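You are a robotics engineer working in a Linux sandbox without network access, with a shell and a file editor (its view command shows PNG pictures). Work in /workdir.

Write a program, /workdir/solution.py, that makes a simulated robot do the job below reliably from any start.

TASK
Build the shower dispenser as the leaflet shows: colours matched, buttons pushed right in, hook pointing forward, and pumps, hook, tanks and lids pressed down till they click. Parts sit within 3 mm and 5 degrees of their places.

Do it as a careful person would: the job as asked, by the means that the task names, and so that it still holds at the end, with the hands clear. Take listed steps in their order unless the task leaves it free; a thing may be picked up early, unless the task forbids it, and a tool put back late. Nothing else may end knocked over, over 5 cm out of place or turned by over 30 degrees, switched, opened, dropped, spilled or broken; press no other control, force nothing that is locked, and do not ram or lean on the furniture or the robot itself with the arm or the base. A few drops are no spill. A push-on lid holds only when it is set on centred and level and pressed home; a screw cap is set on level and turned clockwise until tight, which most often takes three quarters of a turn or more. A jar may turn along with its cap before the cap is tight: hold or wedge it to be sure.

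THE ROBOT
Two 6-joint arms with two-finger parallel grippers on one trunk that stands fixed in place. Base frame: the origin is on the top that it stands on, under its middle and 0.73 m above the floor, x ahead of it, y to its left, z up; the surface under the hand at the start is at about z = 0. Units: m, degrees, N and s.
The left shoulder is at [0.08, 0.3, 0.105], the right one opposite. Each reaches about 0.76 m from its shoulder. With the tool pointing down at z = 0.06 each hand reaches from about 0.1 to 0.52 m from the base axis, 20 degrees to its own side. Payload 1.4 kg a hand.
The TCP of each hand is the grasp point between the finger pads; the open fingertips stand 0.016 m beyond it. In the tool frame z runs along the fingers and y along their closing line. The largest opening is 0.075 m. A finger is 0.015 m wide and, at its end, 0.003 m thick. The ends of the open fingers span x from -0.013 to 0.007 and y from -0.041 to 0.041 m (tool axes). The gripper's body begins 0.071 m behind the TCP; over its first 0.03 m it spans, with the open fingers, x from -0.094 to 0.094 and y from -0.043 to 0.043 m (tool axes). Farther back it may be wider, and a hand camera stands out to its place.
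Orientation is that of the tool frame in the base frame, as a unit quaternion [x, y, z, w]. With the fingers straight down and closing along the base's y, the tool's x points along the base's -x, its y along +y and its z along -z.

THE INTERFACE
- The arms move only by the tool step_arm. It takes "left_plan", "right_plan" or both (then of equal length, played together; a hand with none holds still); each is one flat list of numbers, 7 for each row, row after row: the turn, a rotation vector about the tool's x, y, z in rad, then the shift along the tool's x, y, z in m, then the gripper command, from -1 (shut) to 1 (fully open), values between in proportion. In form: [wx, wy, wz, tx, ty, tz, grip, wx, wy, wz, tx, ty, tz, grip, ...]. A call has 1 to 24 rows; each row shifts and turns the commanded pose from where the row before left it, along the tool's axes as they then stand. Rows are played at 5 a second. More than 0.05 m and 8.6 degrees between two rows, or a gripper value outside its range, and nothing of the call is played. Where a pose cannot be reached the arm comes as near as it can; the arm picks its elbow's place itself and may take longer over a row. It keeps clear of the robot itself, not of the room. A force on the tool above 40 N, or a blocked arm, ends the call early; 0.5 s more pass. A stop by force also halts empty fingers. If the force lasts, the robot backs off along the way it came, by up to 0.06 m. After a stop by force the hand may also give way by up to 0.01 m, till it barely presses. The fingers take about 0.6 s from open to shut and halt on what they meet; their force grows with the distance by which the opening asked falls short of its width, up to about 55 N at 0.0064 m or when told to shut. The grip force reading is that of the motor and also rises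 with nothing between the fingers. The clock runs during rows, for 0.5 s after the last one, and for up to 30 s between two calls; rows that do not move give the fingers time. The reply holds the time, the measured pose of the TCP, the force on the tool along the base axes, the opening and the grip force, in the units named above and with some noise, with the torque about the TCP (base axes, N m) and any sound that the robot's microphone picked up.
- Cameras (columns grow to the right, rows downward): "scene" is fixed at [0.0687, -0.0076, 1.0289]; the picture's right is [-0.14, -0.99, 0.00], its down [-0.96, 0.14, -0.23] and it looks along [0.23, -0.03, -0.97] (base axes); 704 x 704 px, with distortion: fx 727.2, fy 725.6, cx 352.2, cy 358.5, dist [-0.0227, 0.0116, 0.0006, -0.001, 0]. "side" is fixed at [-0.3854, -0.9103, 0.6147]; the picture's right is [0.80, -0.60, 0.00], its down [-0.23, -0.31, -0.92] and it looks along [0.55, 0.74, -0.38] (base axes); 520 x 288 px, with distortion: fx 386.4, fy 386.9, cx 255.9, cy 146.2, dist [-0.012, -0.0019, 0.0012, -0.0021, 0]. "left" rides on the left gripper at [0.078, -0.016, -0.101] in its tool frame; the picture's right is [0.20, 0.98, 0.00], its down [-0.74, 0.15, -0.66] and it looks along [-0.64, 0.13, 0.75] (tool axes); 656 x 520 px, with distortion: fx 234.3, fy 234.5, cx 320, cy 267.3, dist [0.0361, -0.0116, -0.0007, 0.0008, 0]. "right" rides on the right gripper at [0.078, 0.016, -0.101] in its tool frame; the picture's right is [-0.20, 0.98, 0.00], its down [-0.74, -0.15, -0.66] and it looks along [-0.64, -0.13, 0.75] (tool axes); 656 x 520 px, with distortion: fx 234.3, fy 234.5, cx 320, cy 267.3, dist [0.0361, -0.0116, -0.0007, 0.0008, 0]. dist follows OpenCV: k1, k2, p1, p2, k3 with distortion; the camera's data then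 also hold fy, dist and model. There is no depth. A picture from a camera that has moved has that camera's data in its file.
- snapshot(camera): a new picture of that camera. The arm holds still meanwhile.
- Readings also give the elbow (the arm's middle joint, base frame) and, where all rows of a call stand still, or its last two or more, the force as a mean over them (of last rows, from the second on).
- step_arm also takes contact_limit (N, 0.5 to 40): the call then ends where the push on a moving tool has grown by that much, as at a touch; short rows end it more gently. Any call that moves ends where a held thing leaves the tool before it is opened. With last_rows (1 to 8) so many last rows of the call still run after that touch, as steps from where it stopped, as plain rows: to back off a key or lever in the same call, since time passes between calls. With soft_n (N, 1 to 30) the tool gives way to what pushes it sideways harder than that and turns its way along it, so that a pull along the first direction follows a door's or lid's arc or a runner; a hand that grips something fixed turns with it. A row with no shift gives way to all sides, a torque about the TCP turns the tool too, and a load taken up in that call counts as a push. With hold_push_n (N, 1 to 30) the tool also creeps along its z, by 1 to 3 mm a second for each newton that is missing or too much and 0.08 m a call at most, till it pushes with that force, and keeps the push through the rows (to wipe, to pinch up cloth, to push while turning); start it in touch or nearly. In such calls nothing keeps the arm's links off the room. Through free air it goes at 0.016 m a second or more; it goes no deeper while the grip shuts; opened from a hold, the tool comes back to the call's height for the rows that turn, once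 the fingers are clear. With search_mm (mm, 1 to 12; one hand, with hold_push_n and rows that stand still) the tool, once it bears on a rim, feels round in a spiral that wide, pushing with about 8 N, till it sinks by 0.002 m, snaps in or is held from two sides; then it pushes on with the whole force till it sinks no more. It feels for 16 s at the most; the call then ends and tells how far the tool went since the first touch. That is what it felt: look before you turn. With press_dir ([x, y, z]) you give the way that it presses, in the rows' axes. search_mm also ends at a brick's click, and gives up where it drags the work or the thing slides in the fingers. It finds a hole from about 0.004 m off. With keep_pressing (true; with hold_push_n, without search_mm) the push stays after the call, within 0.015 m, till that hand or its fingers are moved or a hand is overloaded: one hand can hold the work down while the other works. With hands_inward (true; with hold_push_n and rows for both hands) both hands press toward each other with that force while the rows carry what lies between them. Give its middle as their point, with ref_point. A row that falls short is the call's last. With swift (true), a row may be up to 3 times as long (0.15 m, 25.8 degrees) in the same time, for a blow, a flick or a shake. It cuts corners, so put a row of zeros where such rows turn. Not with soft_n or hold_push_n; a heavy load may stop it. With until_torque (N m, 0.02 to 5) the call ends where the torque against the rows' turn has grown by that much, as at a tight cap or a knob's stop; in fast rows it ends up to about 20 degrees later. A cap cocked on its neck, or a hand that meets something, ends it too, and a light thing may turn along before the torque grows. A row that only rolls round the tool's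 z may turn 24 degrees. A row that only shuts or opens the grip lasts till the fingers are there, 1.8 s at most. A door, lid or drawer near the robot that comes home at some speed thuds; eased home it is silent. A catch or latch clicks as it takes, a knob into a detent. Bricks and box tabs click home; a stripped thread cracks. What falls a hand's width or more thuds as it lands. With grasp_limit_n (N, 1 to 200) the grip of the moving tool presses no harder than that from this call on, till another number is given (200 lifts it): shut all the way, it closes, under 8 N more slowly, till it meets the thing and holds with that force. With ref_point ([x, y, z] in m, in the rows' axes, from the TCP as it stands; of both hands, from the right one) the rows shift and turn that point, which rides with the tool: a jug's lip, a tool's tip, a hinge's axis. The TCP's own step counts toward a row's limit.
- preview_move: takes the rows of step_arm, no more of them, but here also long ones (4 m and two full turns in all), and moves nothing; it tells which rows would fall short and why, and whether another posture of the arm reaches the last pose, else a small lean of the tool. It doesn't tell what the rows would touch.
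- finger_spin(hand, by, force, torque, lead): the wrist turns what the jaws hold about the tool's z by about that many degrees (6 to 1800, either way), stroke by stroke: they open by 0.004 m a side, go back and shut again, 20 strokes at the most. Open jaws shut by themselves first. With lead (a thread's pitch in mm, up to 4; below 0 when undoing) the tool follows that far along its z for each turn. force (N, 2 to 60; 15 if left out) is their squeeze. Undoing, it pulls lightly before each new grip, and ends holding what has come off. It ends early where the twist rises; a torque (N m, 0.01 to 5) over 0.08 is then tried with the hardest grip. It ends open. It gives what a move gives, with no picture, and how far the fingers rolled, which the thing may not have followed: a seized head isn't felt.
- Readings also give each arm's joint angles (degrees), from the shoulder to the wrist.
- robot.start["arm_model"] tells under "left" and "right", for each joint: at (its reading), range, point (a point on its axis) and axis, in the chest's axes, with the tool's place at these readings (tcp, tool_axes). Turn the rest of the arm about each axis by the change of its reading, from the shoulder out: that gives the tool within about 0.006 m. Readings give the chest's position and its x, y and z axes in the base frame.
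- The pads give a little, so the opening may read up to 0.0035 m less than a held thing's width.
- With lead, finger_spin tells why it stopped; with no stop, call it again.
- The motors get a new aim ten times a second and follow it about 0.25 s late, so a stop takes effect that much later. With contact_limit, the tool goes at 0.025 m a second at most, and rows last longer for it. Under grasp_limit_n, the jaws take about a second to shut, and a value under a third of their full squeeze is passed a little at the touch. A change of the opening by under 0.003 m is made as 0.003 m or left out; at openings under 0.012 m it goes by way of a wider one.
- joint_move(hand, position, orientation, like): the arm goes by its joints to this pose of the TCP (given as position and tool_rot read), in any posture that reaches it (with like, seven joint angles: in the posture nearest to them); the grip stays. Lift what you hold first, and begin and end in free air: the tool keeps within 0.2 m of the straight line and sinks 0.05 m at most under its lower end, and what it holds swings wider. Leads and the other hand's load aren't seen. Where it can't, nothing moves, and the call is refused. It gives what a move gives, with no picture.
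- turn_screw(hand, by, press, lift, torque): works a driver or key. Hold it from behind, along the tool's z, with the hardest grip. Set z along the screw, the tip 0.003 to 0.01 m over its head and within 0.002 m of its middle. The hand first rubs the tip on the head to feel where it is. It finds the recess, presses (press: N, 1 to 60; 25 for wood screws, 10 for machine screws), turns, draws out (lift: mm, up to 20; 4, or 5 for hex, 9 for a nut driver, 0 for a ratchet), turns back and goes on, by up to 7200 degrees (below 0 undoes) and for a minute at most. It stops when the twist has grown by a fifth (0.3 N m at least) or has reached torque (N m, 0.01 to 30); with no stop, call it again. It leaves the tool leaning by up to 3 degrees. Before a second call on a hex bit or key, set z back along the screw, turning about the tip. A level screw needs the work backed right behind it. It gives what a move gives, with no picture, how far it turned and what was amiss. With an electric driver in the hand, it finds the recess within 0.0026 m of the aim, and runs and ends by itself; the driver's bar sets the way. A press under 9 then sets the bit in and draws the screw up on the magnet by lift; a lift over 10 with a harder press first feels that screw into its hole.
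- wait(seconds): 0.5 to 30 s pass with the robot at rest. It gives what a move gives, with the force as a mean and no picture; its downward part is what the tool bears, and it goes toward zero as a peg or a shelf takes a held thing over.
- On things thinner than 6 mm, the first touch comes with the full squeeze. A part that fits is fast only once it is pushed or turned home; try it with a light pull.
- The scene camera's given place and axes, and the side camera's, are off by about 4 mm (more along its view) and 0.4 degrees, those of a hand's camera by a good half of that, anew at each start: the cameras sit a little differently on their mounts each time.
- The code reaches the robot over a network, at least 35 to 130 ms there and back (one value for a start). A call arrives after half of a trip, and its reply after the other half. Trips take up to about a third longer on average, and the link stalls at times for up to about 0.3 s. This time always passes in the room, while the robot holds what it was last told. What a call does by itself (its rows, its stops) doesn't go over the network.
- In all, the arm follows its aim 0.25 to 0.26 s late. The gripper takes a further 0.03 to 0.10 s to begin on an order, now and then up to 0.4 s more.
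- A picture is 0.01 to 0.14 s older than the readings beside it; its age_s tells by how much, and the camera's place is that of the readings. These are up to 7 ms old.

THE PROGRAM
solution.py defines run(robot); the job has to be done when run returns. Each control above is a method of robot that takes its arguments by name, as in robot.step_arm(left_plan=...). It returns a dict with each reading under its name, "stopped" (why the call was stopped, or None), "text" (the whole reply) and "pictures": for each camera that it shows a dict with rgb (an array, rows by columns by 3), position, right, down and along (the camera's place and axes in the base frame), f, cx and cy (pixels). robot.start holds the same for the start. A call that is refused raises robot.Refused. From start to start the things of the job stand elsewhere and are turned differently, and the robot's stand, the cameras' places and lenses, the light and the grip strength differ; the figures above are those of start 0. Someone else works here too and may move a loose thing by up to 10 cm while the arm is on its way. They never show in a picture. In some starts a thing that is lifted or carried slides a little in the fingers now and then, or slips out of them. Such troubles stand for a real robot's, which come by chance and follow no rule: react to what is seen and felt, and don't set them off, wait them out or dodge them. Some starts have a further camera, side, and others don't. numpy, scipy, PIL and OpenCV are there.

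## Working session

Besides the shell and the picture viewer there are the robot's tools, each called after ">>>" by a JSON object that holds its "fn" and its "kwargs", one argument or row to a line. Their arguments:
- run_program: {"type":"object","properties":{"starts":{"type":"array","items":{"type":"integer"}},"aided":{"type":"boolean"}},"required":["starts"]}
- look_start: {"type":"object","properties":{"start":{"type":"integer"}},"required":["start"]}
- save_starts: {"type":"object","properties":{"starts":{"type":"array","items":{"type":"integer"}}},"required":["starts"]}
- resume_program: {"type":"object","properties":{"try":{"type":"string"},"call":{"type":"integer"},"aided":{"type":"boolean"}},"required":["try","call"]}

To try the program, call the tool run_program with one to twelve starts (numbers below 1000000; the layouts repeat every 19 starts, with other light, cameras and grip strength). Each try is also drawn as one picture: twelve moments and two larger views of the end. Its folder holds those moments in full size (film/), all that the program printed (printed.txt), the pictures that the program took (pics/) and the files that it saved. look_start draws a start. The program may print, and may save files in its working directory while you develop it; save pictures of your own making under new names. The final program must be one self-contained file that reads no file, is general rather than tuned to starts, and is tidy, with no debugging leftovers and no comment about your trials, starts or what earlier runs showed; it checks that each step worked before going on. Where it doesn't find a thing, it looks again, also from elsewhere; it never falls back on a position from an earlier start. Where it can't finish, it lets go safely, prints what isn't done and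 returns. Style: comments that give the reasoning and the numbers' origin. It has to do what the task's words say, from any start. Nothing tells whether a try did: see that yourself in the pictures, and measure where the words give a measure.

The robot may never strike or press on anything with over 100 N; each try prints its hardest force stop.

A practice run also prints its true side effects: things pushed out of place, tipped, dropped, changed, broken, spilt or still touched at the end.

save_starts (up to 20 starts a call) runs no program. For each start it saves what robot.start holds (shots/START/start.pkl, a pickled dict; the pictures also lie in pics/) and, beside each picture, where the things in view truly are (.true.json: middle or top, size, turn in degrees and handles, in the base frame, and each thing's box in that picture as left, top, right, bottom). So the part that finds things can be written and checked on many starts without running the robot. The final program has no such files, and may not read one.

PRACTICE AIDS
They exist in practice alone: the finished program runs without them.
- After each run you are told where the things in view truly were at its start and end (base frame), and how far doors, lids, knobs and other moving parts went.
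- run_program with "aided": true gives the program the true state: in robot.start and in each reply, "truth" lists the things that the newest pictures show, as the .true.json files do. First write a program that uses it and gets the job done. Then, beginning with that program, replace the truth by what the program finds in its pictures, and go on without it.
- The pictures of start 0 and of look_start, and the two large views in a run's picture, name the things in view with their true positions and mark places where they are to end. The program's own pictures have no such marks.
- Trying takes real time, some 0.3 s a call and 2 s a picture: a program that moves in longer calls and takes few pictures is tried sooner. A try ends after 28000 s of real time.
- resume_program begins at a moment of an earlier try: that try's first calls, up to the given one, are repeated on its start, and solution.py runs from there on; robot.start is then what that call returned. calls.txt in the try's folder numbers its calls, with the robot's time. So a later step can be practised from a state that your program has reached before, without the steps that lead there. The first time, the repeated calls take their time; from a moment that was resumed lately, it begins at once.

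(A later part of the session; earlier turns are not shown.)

```bash
cd /workdir; ls; wc -l src/*; cat src/i_job.py
```

```text
dev
pics
runs
shots
solution.py
src
start0
v
   184 src/a_geometry.py
   206 src/b_shapes.py
   273 src/c_vision.py
   103 src/d_space.py
   134 src/e_kit.py
   345 src/f_bench.py
   245 src/g_arm.py
   264 src/h_plan.py
   657 src/i_job.py
  2411 total


# --------------------------------------------------------------------------
# The job.
# --------------------------------------------------------------------------

SURE = 0.5   # the body scores 0.6 to 0.9 where it is truly found,
HELD = 0.37  # and a part in the fingers 0.4 or more
WORKSPACE = ([-140, -120, 0], [150, 130, 100])  # nothing is laid aside before or behind the body
ALOFT = [box([100, -900, 0], [900, 900, 125])]  # kept clear while tall parts may stand anywhere


class Job:
    def __init__(self, robot):
        self.robot, self.bench, self.rng = robot, Bench(), np.random.default_rng(0)
        self.arms = [Arm(robot, hand) for hand in SIDE]
        for arm, other in zip(self.arms, self.arms[::-1]):
            arm.neighbour = other.outline(other.parked)
        self.scene = given_pose(robot.start["pictures"]["scene"])
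        self.searches = self.setbacks = 0

    # ----- Getting about

    def boxes(self, arm):
        """All that an arm keeps clear of on its way."""
        others = [one for other in self.arms if other is not arm for one in other.outline(other.q)]
        return self.bench.obstacles() + self.bench.suspected() + others

    def move(self, arm, goal, extra=()):
        boxes, load = self.boxes(arm) + list(extra), arm.load()
        for _ in range(3):
            way = route(arm.wanted, goal, lambda q: arm.gaps(q, arm.opening, boxes, load), self.rng)
            if way is not None:
                return arm.travel(way[1:])
        raise Trouble(f"the {arm.hand} arm finds no free way")

    def clear_start(self):
        """The fingers may start round the top of a standing tank: first straight up."""
        for arm in self.arms:
            lifts = arm.solve(shift(np.arange(0, 0.05, 0.005)[:, None] * Z) @ arm.tool())
            arm.follow(lifts[limit_gap(lifts) >= min(limit_gap(arm.q), DEG) - 1e-6])
            arm.travel([READY, arm.parked])

    def viewpoints(self, arm, target, count, extra=()):
        """Postures, unlike each other, that show a point to the hand's camera from 15 to 28 cm."""
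        draws = self.rng.normal(size=(8000, 7))
        along = unit(draws[:, :3] * [0.6, 0.6, 0.2] + [0.4, 0, -1])
        right = unit(np.cross(along, draws[:, 3:6]))
        eye = target - along * self.rng.uniform(0.15, 0.28, (len(draws), 1))
        # The fingers fill the picture's lower half, so the point is put above the middle.
        cameras = rigid(np.stack([right, np.cross(along, right), along], -1), eye) @ about(X, -0.3 + 0.08 * draws[:, 6])
        q = arm.solve(cameras @ inverse(arm.mount))
        in_sight = box_gaps(np.linspace(eye, target, 20, axis=1), 0, self.bench.fixtures()).min(-1) > 0
        q = q[in_sight & (limit_gap(q) > 8 * DEG)]
        q = q[arm.gaps(q, FULL_GAP, self.boxes(arm) + list(extra)).min(-1) > 0.03]
        if not len(q):
            return []
        chosen = [q[length(q - np.median(q, 0)).argmin()]]
        while len(chosen) < count:
            chosen.append(q[length((q[:, None] - chosen) * LEVER).min(1).argmax()])
        return chosen

    # ----- Looking

    def picture(self, camera):
        return self.robot.snapshot(camera=camera)["pictures"][camera]

    @staticmethod
    def hold_view(arm, view, tool):
        """Put a hand's view at a pose of its tool, with the fingers and their load in the way."""
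        view.pose, view.solids = tool @ arm.mount, placed(finger_shape(arm.gap), tool)
        if arm.part is not None:
            view.solids += placed(arm.part.shape, tool @ inverse(arm.grasp), 3 * MM)

    def register(self, arm, view):
        """Correct what is known of an arm's errors by the bench in its camera's view."""
        sigma, best = arm.uncertainty(), None
        near = np.clip(1.5 * sigma, spread(0.5, 2), spread(1.5, 6))  # how far one fit reaches
        lost = (sigma > near).any()
        for attempt in range(40 if lost else 6):
            errors = self.rng.multivariate_normal(np.zeros(15), arm.doubt) * min(attempt / 4, 1)
            tool = arm.tool() @ twist(arm.slopes() @ errors + near * self.rng.normal(size=6) * (attempt > 0))
            self.hold_view(arm, view, tool)
            found = self.bench.locate(view, near, tool)
            if found.count > (40 if lost else 12) and (best is None or found.merit > best[0].merit):
                best = found, self.bench.body @ inverse(found.pose) @ tool
            if best is not None and best[0].score > SURE + 0.15:
                break
        # Seen from low down, the body's shaded front scores 0.4. That will do where little is in doubt.
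        good = best is not None and best[0].score > (SURE if lost or best[0].count < 60 else 0.37)
        if good:
            self.hold_view(arm, view, best[1])
            found = self.bench.locate(view, spread(0.5, 2), best[1])
            arm.learn(self.bench.body @ inverse(found.pose) @ best[1], found.weight)
        self.hold_view(arm, view, arm.tool())
        return good

    def look(self, arm, doubtful=False):
        view = View(self.picture(arm.hand), arm.mount)
        self.register(arm, view)
        if arm.part is not None:
            self.find_in_hand(arm, view, doubtful)
        return view

    def find_in_hand(self, arm, view, doubtful):
        """Between flat pads a part can only slide, and turn about the closing line."""
        tool, solids, chrome = arm.tool(), self.bench.solids(), arm.part.shape.chrome
        view.solids = placed(finger_shape(arm.gap), tool)
        # Glare may wash a face's colour out, and chrome shows only faint steps in brightness.
        view.blind = np.maximum(view.blind, 0.8 if chrome else 0.6)
        guess, pads = tool @ inverse(arm.grasp), tool @ shift(PAD * Z)

        def near(pose, degrees, millimetres):
            sigma = spread([0.6, degrees, 0.6], [millimetres, 0.4, millimetres])
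            return fit([view], arm.part.shape, pose, sigma, pads, solids)

        def lead(one):
            """The farther a part would have slipped, the better it must fit there."""
            far, turn = apart(inverse(guess) @ pads, inverse(one.pose) @ pads)
            slip = far / MM + turn / DEG
            need = (0.13 if chrome else 0.04) + 0.001 * slip + 0.004 * min(slip, 30) * (not doubtful)
            return min(one.score - best.score, (one.merit - best.merit) / best.count) - need

        def slipped(degrees, spots):
            return pads @ about(Y, degrees * DEG) @ shift(-spots * [1, 0, 1]) @ inverse(pads) @ guess

        best = near(guess, 0.15 if chrome else 1.3, 1.2)  # mirror images would turn chrome by 2 degrees a look
        # It may have been taken askew, or have slipped; but the few edges of a hidden part fit anything.
        in_sight = best.count > 0.6 * len(view.edges(arm.part.shape, guess)[0])
        if in_sight:
            angles = np.arange(-45, 46, 5) if doubtful or best.score < SURE + 0.05 else np.arange(-12, 13, 3)
            starts = list(slipped(angles, self.rng.normal(size=(len(angles), 3)) * 4 * MM))
            # It may even have swung right down, with the pads on any spot of it. Chrome fits too readily for that.
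            if best.score < SURE + 0.05 and not chrome:
                spots = carry(inverse(pads) @ guess, self.rng.uniform(-1, 1, (400, 3)) * arm.part.kind.half)
                starts += sweep(view, arm.part.shape, slipped(np.linspace(-120, 120, 400), spots),
                                (15 * MM, 15 * MM), solids, pads[:3, [0, 2]].T)[:25]
            rough = sorted((near(one, 4, 5) for one in starts), key=lead)
            found = max((near(one.pose, 3, 2.5) for one in rough[-4:]), key=lead)
            if found.score > SURE and lead(found) > 0:
                best = found
        self.debug = best  #DEV
        if best.score > HELD:
            arm.grasp, arm.unseen = inverse(best.pose) @ tool, 0
        else:
            arm.unseen += in_sight
        self.hold_view(arm, view, tool)

    def calibrate(self, arm):
        """Find the camera's place by the fingers, then the arm's errors by the body."""
        # Until then the hand may be 3 cm off, so it stays above the tallest part.
        mount, fingers, good = arm.mount, [], 0
        for q in self.viewpoints(arm, self.bench.body[:3, 3] + (DECK + 1) * MM * Z, 8, ALOFT):
            self.move(arm, q, ALOFT)
            picture = self.picture(arm.hand)
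            fingers.append(View(picture, mount))
            found = fit(fingers, finger_shape(arm.gap), np.eye(4), spread(0.25, [1.7, 1.7, 3]), mount)
            arm.mount = inverse(found.pose) @ mount
            good += self.register(arm, View(picture, mount))
            if good == 4:
                return self.move(arm, arm.parked, ALOFT)
        raise Trouble(f"the {arm.hand} camera does not find the dispenser body")

    def scene_view(self):
        view = View(self.picture("scene"), self.scene)
        for arm in self.arms:
            for pose, half in arm.outline(arm.q):  # an elbow may be 2 cm from where it is read
                view.foreign |= view.outline(box_corners(pose, half + 20 * MM))
        return view

    def find_bench(self):
        view = self.scene_view()
        if not self.bench.find_body(view):
            raise Trouble("the dispenser body is not to be seen")
        # The body, standing level on the table, fixes the frame that all else is measured in.
        found = self.bench.locate(view, spread(0.5, [5, 5, 8]), view.pose)
        self.scene = view.pose = self.bench.body @ inverse(found.pose) @ view.pose
        self.bench.find_surroundings(view)

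    def park(self, but=None):
        for arm in self.arms:
            if arm is not but and not arm.is_parked():
                self.move(arm, arm.parked)

    def survey(self):
        self.park()
        view = self.scene_view()
        self.bench.follow_body(view)
        self.bench.review(view, False)
        return view

    def look_at(self, spot, number=1, extra=()):
        """The view from one of a spot's viewpoints, with the nearer hand that has any."""
        for arm in sorted(self.arms, key=lambda arm: length(arm.stand - spot)):
            self.park(but=arm)
            for q in self.viewpoints(arm, spot, number, extra)[-1:]:
                self.move(arm, q, extra)
                if arm.opening < FULL_GAP:
                    arm.set_fingers(FULL_GAP)
                yield self.look(arm)
                return

    def search(self, wanted):
        """Seek parts with the hands' cameras, each time from other sides."""
        bench, scene = self.bench, self.survey()
        self.searches += 1
        # One that has been handled may have dropped into its seat, or beside it.
        for part in (part for part in wanted if part.handled and part.pose is None):
            for seat in bench.seats(part):
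                face = seat[:3, 3] - 1.1 * seat[:3, :3] @ part.kind.nose
                for view in self.look_at(face, self.searches, ALOFT):
                    found = bench.in_seat(view, part, seat)
                    if found.score - bench.mistrust(part, seat) > 0.35 and found.count > 12:
                        part.seen_in(seat, found.pose)
            if part.pose is None:
                bench.on_top(scene, part)
        # The board is gone over in ten fields, first those that the scene camera sees least of.
        fields = carry(bench.board, np.mgrid[-80:66:145, -300:301:150, 25:26].reshape(3, -1).T * MM)
        around = np.mgrid[-70:71:14, -70:71:14, 0:1].reshape(3, -1).T * MM
        for field in sorted(fields, key=lambda field: scene.sees(field + around, bench.solids()).mean()):
            if any(part.pose is None for part in wanted):
                for view in self.look_at(field, self.searches, ALOFT):
                    bench.review(view, True)

    def lose(self, part, why):
        if part.pose is not None:
            self.bench.ghosts.append((part.kind.name, part.pose[:3, 3]))
        part.pose = part.seat = None
        raise Trouble(f"the {part.name} {why}")

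    # ----- Taking and putting

    def hover(self, arm, station, tool, load=NO_LOAD):
        """A pose over another in which the arm has room to come and go."""
        poses = shift((station.clear(tool) + np.arange(0, 0.1, 0.01)[:, None]) * station.out) @ tool
        q = arm.solve(poses)
        within = np.minimum.accumulate(limit_gap(q)) > 2 * DEG
        within[0] = True
        room = arm.gaps(q[within], arm.opening, station.boxes, load).min(-1)
        return poses[np.minimum(room, 20 * MM).argmax()]

    @staticmethod
    @contextlib.contextmanager
    def way_out(arm, *poses):
        """At close quarters, trouble first takes the hand back by these poses."""
        try:
            yield
        except Trouble:
            with contextlib.suppress(Trouble):
                arm.ease()
                if arm.part is None and arm.opening == 0 and arm.gap > 3 * MM:
                    arm.set_fingers(arm.gap + OPENING)
            for pose in poses:
                with contextlib.suppress(Trouble):
                    arm.glide(pose, 5 * MM)
            raise

    def fetch(self, plan):
        """Bring a hand over the part, look again, and plan again until the hand is in place."""
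        part, arm = plan.part, None
        for _ in range(5):
            cost, chosen, tool, number, here = plan.pick(near=arm)
            if not np.isfinite(cost):
                raise Trouble(f"there is no way to take the {part.name}")
            width, off = part.kind.widths[number], inverse(chosen.tool()) @ tool
            if chosen is arm and across(off[:3, 3], arm.tool()[2, :3]) < 15 * MM \
                    and length(untwist(off)[:3]) < 15 * DEG:
                break
            arm = chosen
            self.park(but=arm)
            arm.opening = here.opening(arm, tool, width)
            self.move(arm, arm.solve(self.hover(arm, here, tool)))
            if part in self.bench.review(self.look(arm), True):
                self.lose(part, "is not where it was")
        else:
            raise Trouble(f"the {part.name} looks different each time")

        arm.opening = here.opening(arm, tool, width)
        with self.way_out(arm, shift(here.clear(tool) * Z) @ tool):
            arm.settle(shift((here.clear(tool) - 15 * MM) * Z) @ tool, 15 * MM * Z, Z, PAD * Z, 1.3 * MM)
            arm.glide(tool, 6 * MM)
            miss = untwist(inverse(tool) @ arm.tool())
            arm.set_fingers(0)
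            if not -5 * MM < arm.gap - width < 3 * MM:
                raise Trouble(f"the fingers did not close on the {part.name}")
            if part.kind is BUTTON and width > 30 * MM:  # the pads give by 0.7 mm
                felt = (36 if arm.gap < 36.3 * MM else 38) * MM
                part.pose = part.pose @ turns(4)[int(abs(felt - width) > MM)]
< truncated lines 309-386 >
...     break
                if aside > 2 * kind.slack:
                    raise Trouble(f"the {part.name} cannot be lined up")
                if self.sink(arm, station, goal @ arm.grasp, nose):
                    part.seat, part.presses, part.felt = station.seat, 0, 0
                    self.let_go(arm, station)
                    if arm.clicks > clicks and kind is not BUTTON:
                        part.arrive()
                    return
                arm.glide(shift(out * clearance) @ goal @ arm.grasp, 4 * MM)
            raise Trouble(f"the {part.name} does not go into its seat")

    def sink(self, arm, station, goal, nose):
        """Go in with a few newtons. Tells whether the part is deep enough to stay."""
        def short():
            end = carry(arm.tool() @ inverse(arm.grasp), kind.nose[None]) - carry(station.pose, kind.nose[None])
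            return end[0] @ station.out

        kind = arm.part.kind
        arm.nose_in(goal, 2.5 * MM)
        for force in (4, 7, 10) if kind is LID else (4, 7):  # a lid is a tight fit from the start
            # A button that has caught at the mouth would wedge there and lift the light body.
            if short() > 2 * MM and (kind is not BUTTON or short() < station.depth - 6 * MM):
                arm.bear(goal, -station.out, nose, force * slanted(-station.out))
        arm.ease()
        self.check_hold(arm, arm.grasp)
        beside = arm.aside(station.pose @ arm.grasp, station.out, carry(inverse(arm.grasp), kind.nose[None])[0])
        return station.depth - short() > kind.stays and beside < kind.slack + 2.5 * MM

    def check_hold(self, arm, grasp):
        """Look. The room at a seat was reckoned for a grasp, and does not allow for another."""
        self.look(arm)
        far, turn = apart(grasp, arm.grasp)
        if far > 6 * MM or turn > 9 * DEG or arm.unseen > 1:
            raise Trouble(f"the {arm.part.name} has shifted in the fingers")

    # ----- Pressing home

    def measure(self, part, view):
        """By how much a part stands proud of its seat."""
        found = self.bench.in_seat(view, part, part.seat)
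        self.debug = found  #DEV
        if found.score > 0.3:
            part.seen_in(part.seat, found.pose)
        elif found.count > 12 and part.kind is not HOOK:  # that one is too faint to be sure of
            self.lose(part, "is not in its seat")
        if part.seat is None:
            raise Trouble(f"the {part.name} has toppled in its seat")
        return (part.seat[:3, 3] - part.pose[:3, 3]) @ part.seat[:3, :3] @ part.kind.way

    def best_push(self, part):
        """An arm that is out already is worth something."""
        return min((Push(arm, part.kind, part.seat, self.bench.obstacles(part)) for arm in self.arms),
                   key=lambda push: push.cost + 0.5 * push.arm.is_parked())

    def come_to_push(self, part):
        """Bring a hand before a part in its seat. Returns the push, and how proud the part stands."""
        push = self.best_push(part)
        if not np.isfinite(push.cost):
            raise Trouble(f"there is no room to press the {part.name}")
        arm = push.arm
        self.park(but=arm)
        arm.opening = push.gap + 5 * MM * (push.gap > 0)
        self.move(arm, arm.solve(push.before(push.rise)))
        return push, max(self.measure(part, self.look(arm)), 0)

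    def press(self, part):
        """Look how a part sits, and push it in harder step by step until it clicks."""
        push, proud = self.come_to_push(part)
        arm, slides = push.arm, part.kind is BUTTON
        # A button has no catch: it is home if it is seen there after a push. The camera
        # errs by about 1 mm, so the more pushes there were, the more is put down to that.
        if slides and part.presses and proud < min(1 + part.presses / 2, 2.8) * MM:
            return part.arrive()
        if not slides and part.presses > 2 and max(proud, part.felt) < 2.8 * MM:
            print(f"The {part.name} is down, but no click was heard.")
            return part.arrive()
        # The task allows 5 degrees, and the push may turn a tank by 2 more.
        caught = part.kind in (TANK, LID) and part.presses > 1 and part.felt > 3.5 * MM
        if caught or abs(part.askew()) > 3.2 * DEG and not part.presses and part.attempts < 8:
            part.seat = None
            return self.convey(Plan(self.bench, self.arms, part, keep_free=[]))
        part.presses += 1
        # The robot stops at a reading of 40 N, to which some 46 N are commanded.
        forces = LIGHT * np.linspace(0.6, min(part.presses, 3), 2) if slides else (10, 18, 25, 31, 37, 43, 49)
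        clicks = arm.clicks
        try:
            with self.way_out(arm, push.before(push.rise)):
                arm.settle(push.before(push.rise - 18 * MM if push.width else proud + 5 * MM),
                           -15 * MM * push.way, push.way, push.point, 1.2 * MM)
                if push.width:
                    arm.glide(push.before(proud), 5 * MM)
                    arm.set_fingers(0)
                    if arm.gap < push.width - 6 * MM:
                        self.lose(part, "is not felt in its seat")
                arm.nose_in(push.tool, 3 * MM)
                for force in forces:
                    if arm.clicks == clicks or part.jolted:  # then the click may be of the part beneath
                        beyond = arm.bear(push.tool, push.way, push.point, force * slanted(push.way))
                        part.felt = -beyond if force == forces[0] else part.felt
                        if beyond > (6 + force / 4) * MM:  # the arm flexes by 0.12 mm for each newton
                            self.lose(part, "is not felt in its seat")
                arm.ease()
                if push.width:
                    arm.set_fingers(push.gap)
                arm.glide(push.before(push.rise), 6 * MM)
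            if part.kind is TANK:
                self.measure(part, self.look(arm))
        finally:
            if arm.clicks > clicks and part.seat is not None and not slides:
                part.arrive()

    def right_body(self, force):
        """Slide the body's front off its jig's lip, by pushes on the middle button."""
        push, proud = self.come_to_push(self.bench.of(BUTTON)[COLOURS.index("pink")])
        arm = push.arm
        with self.way_out(arm, push.before(push.rise)):
            arm.settle(push.before(proud + 5 * MM), -15 * MM * push.way, push.way, push.point, 1.2 * MM)
            arm.nose_in(push.tool, 3 * MM)
            for _ in range(4):  # each takes it 2 to 4 mm on, and the lip is 10 mm wide
                arm.bear(push.tool, push.way, push.point, force * slanted(push.way))
            arm.ease()
            arm.glide(push.before(push.rise), 6 * MM)

    def inspect(self):
        """The work may have jolted the body or a button, as nothing holds them in."""
        self.survey()
        for force in LIGHT * np.array([1, 1.5, 2]):
            if self.bench.body[2, 0] < -2 * DEG:  # with its front up on the lip it leans back by 6 degrees
                self.attempt(self.right_body, force)
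                self.survey()
        for view in self.look_at(carry(self.bench.body, np.array([[-60, BAY["pink"], 50]]) * MM)[0]):
            for part in self.bench.of(BUTTON):
                part.home, part.presses = False, 0
                if self.measure(part, view) < 1.8 * MM:
                    part.arrive()

    # ----- The order of work

    def pursue(self, plan, cost):
        """Follow a plan; or first lay a neighbour aside or shove the part clear, if that comes cheaper."""
        def offer(way, price, *action):
            """A way that has been tried and has not done it comes dearer each time."""
            choices.append((price + REGRASP * part.tried[way], way, *action))

        part, choices = plan.part, []
        offer("take", min(cost, 99), self.convey, plan)
        places = np.array([part.pose] + self.bench.seats(part))[:, :3, 3] * [1, 1, 0]
        keep_free = [box([-100, -100, 0], [100, 100, 100], shift(place)) for place in places]
        keep_free.append(box(*WORKSPACE, self.bench.board))
        barred = slice(1) if np.isfinite(plan.held).any() else slice(1, None)  # its own place, or its seats
        for other in self.bench.others(part) if choices[0][0] > 4 * REGRASP else ():
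            distances = length(places - other.pose[:3, 3] * [1, 1, 0])
            if other.seat is None and distances.min() < 0.22:
                eased = Plan(self.bench, self.arms, part, plan.keep_free, other).pick()[0]
                if (distances[barred] < 0.12).any():  # it may be one of two that are in the way
                    eased = min(eased, 50 + 100 * distances[barred].min())
                if eased + REGRASP < cost:
                    aside = Plan(self.bench, self.arms, other, keep_free + other.boxes())
                    offer(other, eased + REGRASP + aside.pick()[0], self.convey, aside)
        if min(choice[0] for choice in choices) > SHOVE + REGRASP:
            cost, *stroke = plan.shove()
            offer("shove", cost + SHOVE, self.shove, part, *stroke)
        _, way, action, *arguments = min(choices, key=lambda choice: choice[0])
        part.tried[way] += 1
        action(*arguments)

    def advance(self, waiting):
        """Bring one of the parts of the present step nearer to being home."""
        for part in waiting:
            if part.seat is not None:
                part.attempts += 1
                return self.press(part)
        self.survey()
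        if any(part.pose is None for part in waiting):
            self.search(waiting)
            if any(part.seat is not None for part in waiting):
                return
        plans = [Plan(self.bench, self.arms, part) for part in waiting if part.pose is not None]
        if not plans:
            raise Trouble(f"the {waiting[0].name} is not to be found")
        # Between two others, the middle tank would have little room and be hard to see: it goes first.
        cost, plan = min(((plan.pick()[0], plan) for plan in plans),
                         key=lambda one: one[0] + one[1].part.attempts - 4 * (one[1].part.name == "pink tank"))
        plan.part.attempts += 1
        if not np.isfinite(cost) and plan.part.attempts % 2:  # it may lie otherwise than it seems from afar
            views = self.look_at(plan.part.pose[:3, 3], plan.part.attempts // 2 + 1, ALOFT)
            if all(plan.part in self.bench.review(view, True) for view in views):
                self.lose(plan.part, "is not seen where it seemed to be")
            return
        self.pursue(plan, cost)

    def convey(self, plan):
        for _ in range(4):
            if self.deliver(plan, self.fetch(plan)) in plan.goals:
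                break
            plan = Plan(self.bench, self.arms, plan.part, plan.keep_free)

    def make_way(self, part):
        """Lay a part aside if the tanks, once they stand, would bar the hands from it."""
        if part.pose is not None and part.seat is None:
            tanks = box([-20, -78, DECK], [35, 104, 170], self.bench.body)
            fixed = self.bench.obstacles(*(other for other in self.bench.parts if other.seat is None))
            now, later = (Station(part.kind, part.pose, fixed + more).costs(self.arms).min() for more in ([], [tanks]))
            if later > min(now, SHOVE) + 2 * REGRASP:
                plan = Plan(self.bench, self.arms, part, [box(*WORKSPACE, self.bench.board)])
                self.pursue(plan, plan.pick()[0])

    def recover(self):
        """Empty the hands: what has slipped out is looked for anew, what is held is laid down."""
        for arm in self.arms:
            part = arm.part
            if part is not None and arm.gap < arm.width - 6 * MM:
                arm.part, part.held = None, False
            elif part is not None:
                self.bench.review(self.look(arm), True)
                self.deliver(Plan(self.bench, self.arms, part, keep_free=[]), arm)

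    def heed_pops(self):
        """A pop does not tell which catch has let go, so all that can be got at are pressed again."""
        for arm in self.arms:
            for part in self.bench.uppermost() if arm.pops else ():
                part.home, part.jolted, part.presses = False, True, 0 if part.kind is BUTTON else 2
            arm.pops = 0

    def attempt(self, step, *arguments):
        """Tells whether a step went well. After many setbacks the job is given up."""
        try:
            self.recover()
            step(*arguments)
            return True
        except Exception as trouble:  # also a refused call, or sums that fail on an odd picture
            self.report(trouble)
            self.setbacks += 1
            if self.setbacks > 30:
                raise Trouble("there were too many setbacks") from trouble
            return False

    def persist(self, step, *arguments):
        while not self.attempt(step, *arguments):
            pass

    def undone(self, steps=STEPS):
        self.heed_pops()
        return [part for kind in steps for part in self.bench.of(kind) if not part.home]

    def build(self, steps):
        """Work on the earliest of these steps that is not done."""
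        while undone := self.undone(steps):
            waiting = [part for part in undone if part.kind is undone[0].kind]
            if min(part.attempts for part in waiting) > 24:
                raise Trouble(f"the {waiting[0].name} does not go home")
            self.attempt(self.advance, waiting)

    def begin(self):
        self.clear_start()
        self.persist(self.find_bench)
        for arm in self.arms:
            self.persist(self.calibrate, arm)
        self.attempt(self.search, self.bench.parts)  # what is not known cannot be steered clear of

    def work(self):
        self.begin()
        self.build(STEPS[:STEPS.index(TANK)])
        for part in 3 * self.bench.parts:  # again, in case of a setback or a neighbour in the way
            self.attempt(self.make_way, part)
        self.build(STEPS)
        self.attempt(self.inspect)
        self.build(STEPS)

    def finish(self):
        """Lay down what is still held, take the hands clear, and tell how the work stands."""
        for step in (self.recover, self.recover, self.park, self.park) if self.bench.body is not None else ():
            with contextlib.suppress(Trouble, self.robot.Refused):
                step()
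        undone = ", ".join(part.name for part in self.undone())
        print(f"Not done: {undone}." if undone else "All parts are in their places.")
        if self.bench.body is not self.bench.board:
            print("The body is not down in its jig.")

    def report(self, trouble):
        print(f"Setback: {trouble}.")


def run(robot):
    job = Job(robot)
    try:
        job.work()
    except Trouble as trouble:
        print(f"Stopped, as {trouble}.")
    finally:
        job.finish()
```

```bash
cd /workdir; cat src/h_plan.py
```

```text
# --------------------------------------------------------------------------
# Planning: which hand takes a part how, and whether it is set down on the way.
# --------------------------------------------------------------------------

OPENING = 7 * MM  # the least by which the fingers open beyond a part
REGRASP = 1.5     # the cost of setting a part down; a plain, roomy grasp costs about 0.3
SHALLOW = 1       # the cost of taking a part 3 mm higher, so that the fingertips clear what it lies by
SHOVE = 9         # the cost of shoving a part along the ground
FIRM, LIGHT = 36, 6  # N, as commanded: for most catches, and for a button, which only slides
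BEHIND = ([0, -100, 0], [150, 110, 100])  # of the body: a part that toppled there would be hard to take
TIPS = block([-7, -3, 16], [6, 3, 16]) * MM  # corners of the shut fingers' end


def effort(arm, tools, path, gap, boxes):
    """What it costs to take each tool pose through shifts (steps x poses x 3); inf if it can't be."""
    q = arm.solve(shift(path) @ tools)
    margin, cost = limit_gap(q).min(0), np.full(len(tools), np.inf)
    ok = margin > 2 * DEG
    if ok.any():
        gaps = arm.gaps(q[:, ok], np.broadcast_to(gap, ok.shape)[ok], boxes + arm.neighbour).min(0)
        # The ground's height is surer than the places of things, so it may come nearer.
        ground, things = gaps[:, :2].min(1), gaps[:, 2:].min(1)
        lean = np.arccos(np.clip(-tools[ok, 2, 2], -1, 1))
        failed = length(q[:, ok, None] - arm.shunned).min(0)
        # The robot itself may stop a hand 1.5 cm before it would touch its own arm.
        total = (2 * np.exp(-margin[ok] / (6 * DEG)) + 0.6 * (lean / (60 * DEG)) ** 2
                 + 1.5 * np.exp(-abs(ground) / (2 * MM)) + 3 * np.exp(-abs(things) / (3 * MM))
                 + 3 * np.exp(-abs(gaps[:, -1]) / (12 * MM)) + 2 * np.exp(-failed / (20 * DEG)).sum(1))
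        cost[ok] = np.where(np.minimum(ground, things) > 0.3 * MM, total, np.inf)
    return cost


def slanted(way):
    """The body stands loose in its jig. A push on a button that slants down by over
    11 degrees passes under the jig's back lip, and does not tip the body over it."""
    return unit(way - 0.27 * Z)


def leaning(most):
    """Turns of a tool that leans from straight down by less than so many degrees."""
    yaw, lean, roll = np.mgrid[0:360:20, 0:most:5, 0:360:30].reshape(3, -1) * DEG
    return about(Z, yaw) @ about(Y, np.pi - lean) @ about(Z, roll - yaw)


def nearby(boxes, point):
    """The ground, and the boxes that a hand at this point, or its arm, could touch."""
    gaps = box_gaps(point[None], 0, boxes)
    return [one for k, (one, gap) in enumerate(zip(boxes, gaps))
            if k < 2 or gap < 0.16 or box_corners(*one)[:, 2].max() > 0.09]


class Station:
    """A pose in which a part is taken up or let go: on the ground, or part way into a seat."""

    def __init__(self, kind, pose, boxes, entry=None):
        self.kind, self.seat, self.pose = kind, None, pose
        self.out, self.lead = Z, np.zeros((0, 3))
        self.ahead = 0  # the cost of using it, and of what is still to come after it
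        if entry is not None:
            self.seat, self.out, self.ahead = pose, -pose[:3, :3] @ kind.way, 2 * entry
            self.depth, lead = kind.entries[entry]
            self.pose = shift(self.out * (kind.travel - self.depth)) @ pose
            self.lead = self.out * self.depth + lead @ pose[:3, :3].T
        self.boxes = nearby(boxes, pose[:3, 3])

    def clear(self, tools):
        """How far a tool must draw back for its fingertips to be 25 mm clear of the part."""
        top = max((box_corners(self.pose @ pose, half) @ self.out).max() for pose, half in self.kind.boxes)
        return np.maximum(top - (carry(tools, TIPS) @ self.out).min(-1) + 25 * MM, 35 * MM)

    def options(self, arm, grasps, widths):
        """Tool poses and their costs, for each grasp and each twin of the part's pose."""
        tools = self.pose @ self.kind.twins @ grasps[:, None]
        # No finger gets under a part, so the fingers close within 20 degrees of level.
        some = (abs(tools[..., 2, 1]) < 0.35) & (tools[..., 2, 2] < 0.1)
        cost = np.full(some.shape, np.inf)
        if some.any():
            back = np.linspace(0, self.clear(tools[some]), 4)[..., None] * self.out
            path = np.vstack([back, self.lead[:, None] + 0 * back[:1]])
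            gap = np.broadcast_to(widths[:, None] + OPENING, some.shape)[some]
            cost[some] = effort(arm, tools[some], path, gap, self.boxes)
        if self.seat is not None:
            # A camera is least sure along its line of sight, so that should run the way in.
            sight = unit((tools @ arm.mount)[..., :3, 3] - self.pose[:3, 3])
            slant = between(sight, self.out)
            cost += (slant / (60 * DEG)) ** 2 * 2.2 * MM / self.kind.slack
            if self.kind in (TANK, HOOK):  # but seen from straight above, a tall part hides its tilt
                cost += 3 * np.exp(-(slant / (12 * DEG)) ** 2)
            ray = self.pose[:3, 3] + sight[..., None, :] * np.arange(40, 110, 15)[:, None] * MM
            cost += box_gaps(ray, 6 * MM, self.boxes).min(-1) < 0  # and nothing should stand in it
        return tools, cost

    def costs(self, arms):
        """For each arm and each of the kind's grasps."""
        return np.array([self.options(arm, self.kind.grasps, self.kind.widths)[1].min(1) for arm in arms])

    def opening(self, arm, tool, width):
        """The gap that leaves the fingers as much room inside as outside, up to 12 mm."""
        q = arm.solve(shift(np.linspace(0, self.clear(tool), 4)[:, None] * self.out) @ tool)
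        gaps = np.minimum(width + np.arange(OPENING, 25 * MM, MM), FULL_GAP)
        outside = arm.gaps(q[:, None] + np.zeros((len(gaps), 6)), gaps, self.boxes)
        sound = outside[..., :2].min((0, 2)) > outside[:, 0, :2].min() - 0.5 * MM
        return gaps[(np.minimum(outside[..., 2:].min((0, 2)), (gaps - width) / 2) * sound).argmax()]


class Plan:
    """The cheapest ways for a part to its seat, straight or by free places on the board.

    Given boxes to keep free, the part is only to be laid aside, anywhere outside them.
    Given another part to ignore, the plan is for when that one has gone.
    """

    def __init__(self, bench, arms, part, keep_free=None, ignore=None):
        self.bench, self.arms, self.part, self.kind = bench, arms, part, part.kind
        self.boxes, self.stages = bench.obstacles(part, ignore), []
        self.keep_free, self.without = keep_free, (part, ignore)
        if keep_free is None:
            self.goals = [Station(self.kind, seat, self.boxes, entry) for seat in bench.seats(part)
                          for entry in range(len(self.kind.entries))]
        else:
            self.goals = list(self.places(keep_free, 0))
        # For each arm and grasp, the cost from holding the part to having it at a goal.
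        self.held = np.full((len(arms), len(self.kind.grasps)), np.inf)
        for goal in self.goals:
            self.held = np.minimum(self.held, goal.costs(arms) + goal.ahead)

    def places(self, keep_free, most):
        """Stations at eight roomy spots on the board. Near the body, a hand's place is surest."""
        boxes, balls = self.boxes[2:] + keep_free + [box(*BEHIND, self.bench.board)], self.kind.balls
        grid = np.mgrid[-110:125:10, -320:350:10, 20:21].reshape(3, -1).T
        edge = np.minimum(grid - BOARD[0], BOARD[1] - grid)[:, :2].min(1) * MM
        spots = carry(self.bench.board, grid * MM)
        room = np.minimum(box_gaps(spots[:, None], 0, boxes).min(-1), edge + 20 * MM)
        room = np.minimum(room, 0.07) - 0.03 * length(grid) * MM
        for _ in range(8):
            spot, remote = spots[room.argmax()], length(grid[room.argmax()]) / 330
            room[length(spots - spot) < 0.09] = -1
            for rest, period, unusual in (one for one in self.kind.rests if one[2] <= most):
                for pose in shift([*spot[:2], BOARD_TOP * MM]) @ self.kind.lying(rest, period, 30):
                    middles = carry(pose, balls[:, :3])
                    if self.bench.height(middles).all() and box_gaps(middles, balls[:, 3], boxes).min() > 8 * MM:
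                        station = Station(self.kind, pose, self.boxes)
                        station.ahead = remote ** 2 + unusual
                        yield station

    def widen(self):
        """Also allow for setting the part down, up to three times."""
        if self.stages:
            return
        self.stages = list(self.places([], 10))
        costs = np.array([stage.costs(self.arms) for stage in self.stages]).reshape(-1, *self.held.shape)
        own = REGRASP + np.array([stage.ahead for stage in self.stages])
        for _ in range(3):
            ahead = own + (costs + self.kind.costs + self.held).min((1, 2))
            self.held = np.minimum(self.held, (costs + ahead[:, None, None]).min(0, initial=np.inf))
        for stage, cost in zip(self.stages, ahead):
            stage.ahead = cost

    def pick(self, near=None):
        """The best way to take the part: cost, arm, tool pose, grasp number and station."""
        best = self.pick_at(0, near)
        if best[0] > 2 * REGRASP + SHALLOW:
            best = min(best, self.pick_at(3 * MM, near), key=lambda choice: choice[0])
        return best

    def pick_at(self, lift, near):
        here = Station(self.kind, shift(lift * Z) @ self.part.pose, self.bench.obstacles(*self.without))
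        tools, costs = (np.array(column) for column in zip(*[
            here.options(arm, self.kind.grasps, self.kind.widths) for arm in self.arms]))
        if near is not None:  # a hand that is there already is worth something
            turn = apart(near.tool(), tools[self.arms.index(near)])[1]
            costs[self.arms.index(near)] -= 0.6 * (turn < 15 * DEG)
        if (costs.min(2) + self.held).min() > REGRASP + 1:
            self.widen()
        costs = costs + (self.kind.costs + self.held)[..., None]
        best = np.unravel_index(costs.argmin(), costs.shape)
        return costs[best] + SHALLOW * (lift > 0), self.arms[best[0]], tools[best], best[1], here

    def slides(self):
        """The shifts of 4 or 8 cm that are free for the part, each with the cost of taking it there."""
        part, balls = self.part, self.kind.balls
        for by in np.vstack([turns(24)[:, :3, 0] * distance for distance in (0.04, 0.08)]):
            poses = shift(np.linspace(0, by, 6)) @ part.pose
            gaps = box_gaps(carry(poses, balls[:, :3]), balls[:, 3], self.boxes[2:]).min(1)
            grounds = self.bench.height(np.vstack([part.pose[:3, 3], carry(poses[-1], part.shape.corners)]))
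            if gaps[1:].min() > min(gaps[0], 3 * MM) and gaps[-1] > 8 * MM and np.ptp(grounds) == 0:
                # It will roll or turn on the way, so there should be room to take it either way round.
                costs = [(Station(self.kind, shift(end[:3, 3]) @ about(Z, turn * DEG) @ rigid(end[:3, :3]), self.boxes)
                          .costs(self.arms) + self.held).min() for end in poses[-1:] for turn in (-45, 0, 45)]
                if np.isfinite(costs[1]):
                    yield np.minimum(costs, 20).mean() + 10 * length(by), by

    def shove(self):
        """The best stroke of the shut fingers for a part that is hard to take: cost, arm, tool poses, shift."""
        part, middle = self.part, self.part.pose[:3, 3]
        self.widen()
        choices = [(np.inf, None, None, None)]
        for ahead, by in sorted(self.slides(), key=lambda slide: slide[0]):
            if ahead > min(choice[0] for choice in choices):
                break
            # The tips come down 14 mm behind the part, and keep 8 mm over the ground.
            run_up = unit(by) * (((middle - part.corners()) @ unit(by)).max() + 14 * MM)
            start = np.r_[(middle - run_up)[:2], self.bench.height(middle) + 8 * MM]
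            tools = shift(start) @ leaning(45) @ shift(-TIPS.mean(0))
            up, stroke = (part.corners()[:, 2].max() + 25 * MM - start[2]) * Z, by + 10 * MM * unit(by)
            path, boxes = np.array([up, 0 * up, stroke, 0.8 * stroke + up]), nearby(self.boxes, middle)
            for arm in self.arms:
                cost = ahead + sum(effort(arm, tools, np.linspace(a, b, 3)[:, None], 0, boxes + more) / 3
                                   for a, b, more in zip(path, path[1:], (part.boxes(), [], [])))
                choices.append((cost.min(), arm, shift(path) @ tools[cost.argmin()], by))
        return min(choices, key=lambda choice: choice[0])

    def place(self, arm):
        """The station that the part goes to, as it truly lies in the hand; at worst, back."""
        for _ in range(2):
            stations = self.goals + self.stages
            costs = np.array([station.options(arm, arm.grasp[None], np.array([arm.width]))[1][0]
                              + min(station.ahead, 50) for station in stations])
            if np.isfinite(costs).any():
                number, twin = np.unravel_index(costs.argmin(), costs.shape)
                arm.grasp = self.kind.twins[twin] @ arm.grasp
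                return stations[number]
            self.widen()
        return Station(self.kind, arm.taken_at @ inverse(arm.grasp), self.boxes)


class Push:
    """The best pose of an arm at the end of pushing a part home, and the point that pushes."""

    def __init__(self, arm, kind, seat, boxes):
        self.arm, self.way = arm, seat[:3, :3] @ kind.way
        self.width = 2 * kind.half[0] if kind is TANK else 0
        if self.width:  # a tank is open above, so it is pushed by its walls
            tools = (seat @ kind.twins[:, None] @ kind.grasps).reshape(-1, 4, 4)
            tools = tools[(tools[:, 2, 2] < -0.5) & (tools[:, 2, 3] > seat[2, 3] + 15 * MM)]
            spot, self.gap = seat[:3, 3], self.width + OPENING
            self.rise = (spot[2] + kind.half[2] - tools[:, 2, 3].min()) + 30 * MM
        else:
            tools = leaning(75)
            tools = tools[between(tools[:, :3, 2], self.way) < (88 if kind is BUTTON else 58) * DEG]
            spot, self.gap = carry(seat, -kind.nose[None])[0], 0
            self.rise = kind.travel - kind.entries[-1][0] + 25 * MM
            # The corner or edge of the tips that leads is put on the spot.
            corners = carry(tools, TIPS)
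            depth = corners @ self.way
            weight = np.exp((depth - depth.max(1, keepdims=True)) / (0.7 * MM))
            leading = (corners * weight[..., None]).sum(1) / weight.sum(1, keepdims=True)
            tools = shift(spot - leading - self.way * (depth.max(1) - leading @ self.way)[:, None]) @ tools
            balls = carry(inverse(seat) @ tools, hand_points(0))  # nothing else may touch first
            tools = tools[box_gaps(balls, HAND_BALLS[:, 3], kind.boxes).min(1) > -MM]
        slant = between(tools[:, :3, 2], self.way)
        path = np.linspace(-self.rise, 0, 4)[:, None, None] * self.way + np.zeros((len(tools), 3))
        cost = effort(arm, tools, path, self.gap, nearby(boxes, spot)) + (slant / (60 * DEG)) ** 2
        points, ok = carry(inverse(tools), spot[None])[:, 0], np.isfinite(cost)
        if ok.any():
            q = arm.solve(tools[ok])
            lead = leads(q + arm.offset, points[ok], slanted(self.way) * (LIGHT if kind is BUTTON else FIRM))
            cost[ok] += 2 * (abs(lead).max(1) / MOST_LEAD) ** 3 + 3 * (limit_gap(q + lead) < 0)
        self.cost, self.tool, self.point = cost.min(), tools[cost.argmin()], points[cost.argmin()]

    def before(self, distance):
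        return shift(-distance * self.way) @ self.tool
```

```bash
cd /workdir; sed -n 300,392p src/i_job.py; cat dev/tr.sh; ls runs/032_start1127 | head -20
```

```text
        arm.opening, pose = 0, part.pose
        self.move(arm, arm.solve(poses[0]))
        if part in self.bench.review(self.look(arm), True):
            self.lose(part, "is not where it was")
        if apart(pose, part.pose)[0] < 6 * MM:  # else the stroke must be planned anew
            with self.way_out(arm, poses[0]):
                for tool in poses:
                    arm.glide(tool, 4 * MM)
            part.pose = shift(by) @ pose

    def deliver(self, plan, arm):
        """Take the held part to its next station, planned anew if it has shifted on the way."""
        for _ in range(3):
            station = plan.place(arm)
            pose, grasp = station.pose, arm.grasp
            if station.seat is None:
                self.move(arm, arm.solve(self.hover(arm, station, pose @ grasp, arm.load())))
            else:
                self.move(arm, arm.solve(shift(station.lead[-1]) @ pose @ grasp))
            self.look(arm)
            far, turn = apart(grasp, arm.grasp)
            if far < 3 * MM and turn < 5 * DEG:
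                break
        (self.set_down if station.seat is None else self.insert)(arm, station)
        return station

    def let_go(self, arm, station):
        part, tool = arm.part, arm.tool()
        part.pose, part.held, arm.part = tool @ inverse(arm.grasp), False, None
        arm.set_fingers(arm.width + OPENING)
        arm.opening = station.opening(arm, tool, arm.width)
        arm.glide(self.hover(arm, station, tool), 6 * MM)

    def set_down(self, arm, station):
        part, tool = arm.part, station.pose @ arm.grasp
        # If it lands too soon in two places, it lies otherwise in the fingers than it seems.
        arm.landings += 1
        lower = arm.glide if arm.landings < 3 else arm.nose_in
        with self.way_out(arm, shift(station.clear(tool) * Z) @ tool):
            lower(shift(8 * MM * Z) @ tool, 8 * MM)
            lower(shift(-2 * MM * Z) @ tool, 3 * MM)
            self.let_go(arm, station)
        part.pose = station.pose

    def insert(self, arm, station):
        """Peck at the seat until the part sinks in: line it up, go in lightly, else lift it off."""
        part, kind, out, pose = arm.part, arm.part.kind, station.out, station.pose
        clearance = station.depth + 3 * MM
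        back = station.lead[0] - out * clearance
        back *= min(1, 14 * MM / length(back))
        side = np.cross(out, station.seat[:3, 1])
        clicks, grasp = arm.clicks, arm.grasp
        with self.way_out(arm, *(shift(np.vstack([out * clearance, station.lead])) @ pose @ grasp)):
            for lead in station.lead[-2::-1]:
                arm.glide(shift(lead) @ pose @ grasp)
            for peck in range(9):
                # Should the camera mislead, later pecks go round its aim, 137 degrees apart.
                nudge = spin(out * peck * 137 * DEG)[:3, :3] @ side * 0.4 * kind.slack * max(peck - 1, 0) ** 0.5
                goal = shift(nudge) @ pose
                for _ in range(3):
                    gate = shift(out * clearance) @ goal @ arm.grasp
                    nose = carry(inverse(arm.grasp), kind.nose[None])[0]
                    arm.settle(gate, back, out, nose, 0.4 * kind.slack)
                    self.check_hold(arm, grasp)
                    aside = arm.aside(shift(out * clearance) @ goal @ arm.grasp, out, nose)
                    if aside < 0.6 * kind.slack:
                        break
                if aside > 2 * kind.slack:
                    raise Trouble(f"the {part.name} cannot be lined up")
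                if self.sink(arm, station, goal @ arm.grasp, nose):
                    part.seat, part.presses, part.felt = station.seat, 0, 0
                    self.let_go(arm, station)
                    if arm.clicks > clicks and kind is not BUTTON:
                        part.arrive()
                    return
                arm.glide(shift(out * clearance) @ goal @ arm.grasp, 4 * MM)
            raise Trouble(f"the {part.name} does not go into its seat")

    def sink(self, arm, station, goal, nose):
        """Go in with a few newtons. Tells whether the part is deep enough to stay."""
        def short():
            end = carry(arm.tool() @ inverse(arm.grasp), kind.nose[None]) - carry(station.pose, kind.nose[None])
            return end[0] @ station.out

        kind = arm.part.kind
        arm.nose_in(goal, 2.5 * MM)
        for force in (4, 7, 10) if kind is LID else (4, 7):  # a lid is a tight fit from the start
            # A button that has caught at the mouth would wedge there and lift the light body.
            if short() > 2 * MM and (kind is not BUTTON or short() < station.depth - 6 * MM):
                arm.bear(goal, -station.out, nose, force * slanted(-station.out))
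        arm.ease()
        self.check_hold(arm, arm.grasp)
        beside = arm.aside(station.pose @ arm.grasp, station.out, carry(inverse(arm.grasp), kind.nose[None])[0])
#!/bin/bash
# tr.sh RUN [from] [to] : compact trace
awk -v a=${2:-0} -v b=${3:-99999} '{if ($1 ~ /^[0-9]+$/) n=$1} n+0>=a && n+0<=b' /workdir/runs/$1/trace.txt | grep -v "TEXT head pan" | grep -v "reg .* True" | grep -v "review .* lost \[\] missing \[\]" | sed -E 's/^ *([0-9]+) +[0-9.]+ /\1 /; s/ +/ /g; s/\[ /[/g; s/ \]/]/g; s/\. / /g; s/\.\]/]/g; s/ [0-9.]+s / /; s/ [0-9.]+s$//' | cut -c1-220
calls.txt
film
film.png
log.pkl
log1.pkl
log2.pkl
log3.pkl
log4.pkl
log5.pkl
log6.pkl
pics
printed.txt
solution.py
st
trace.txt
```

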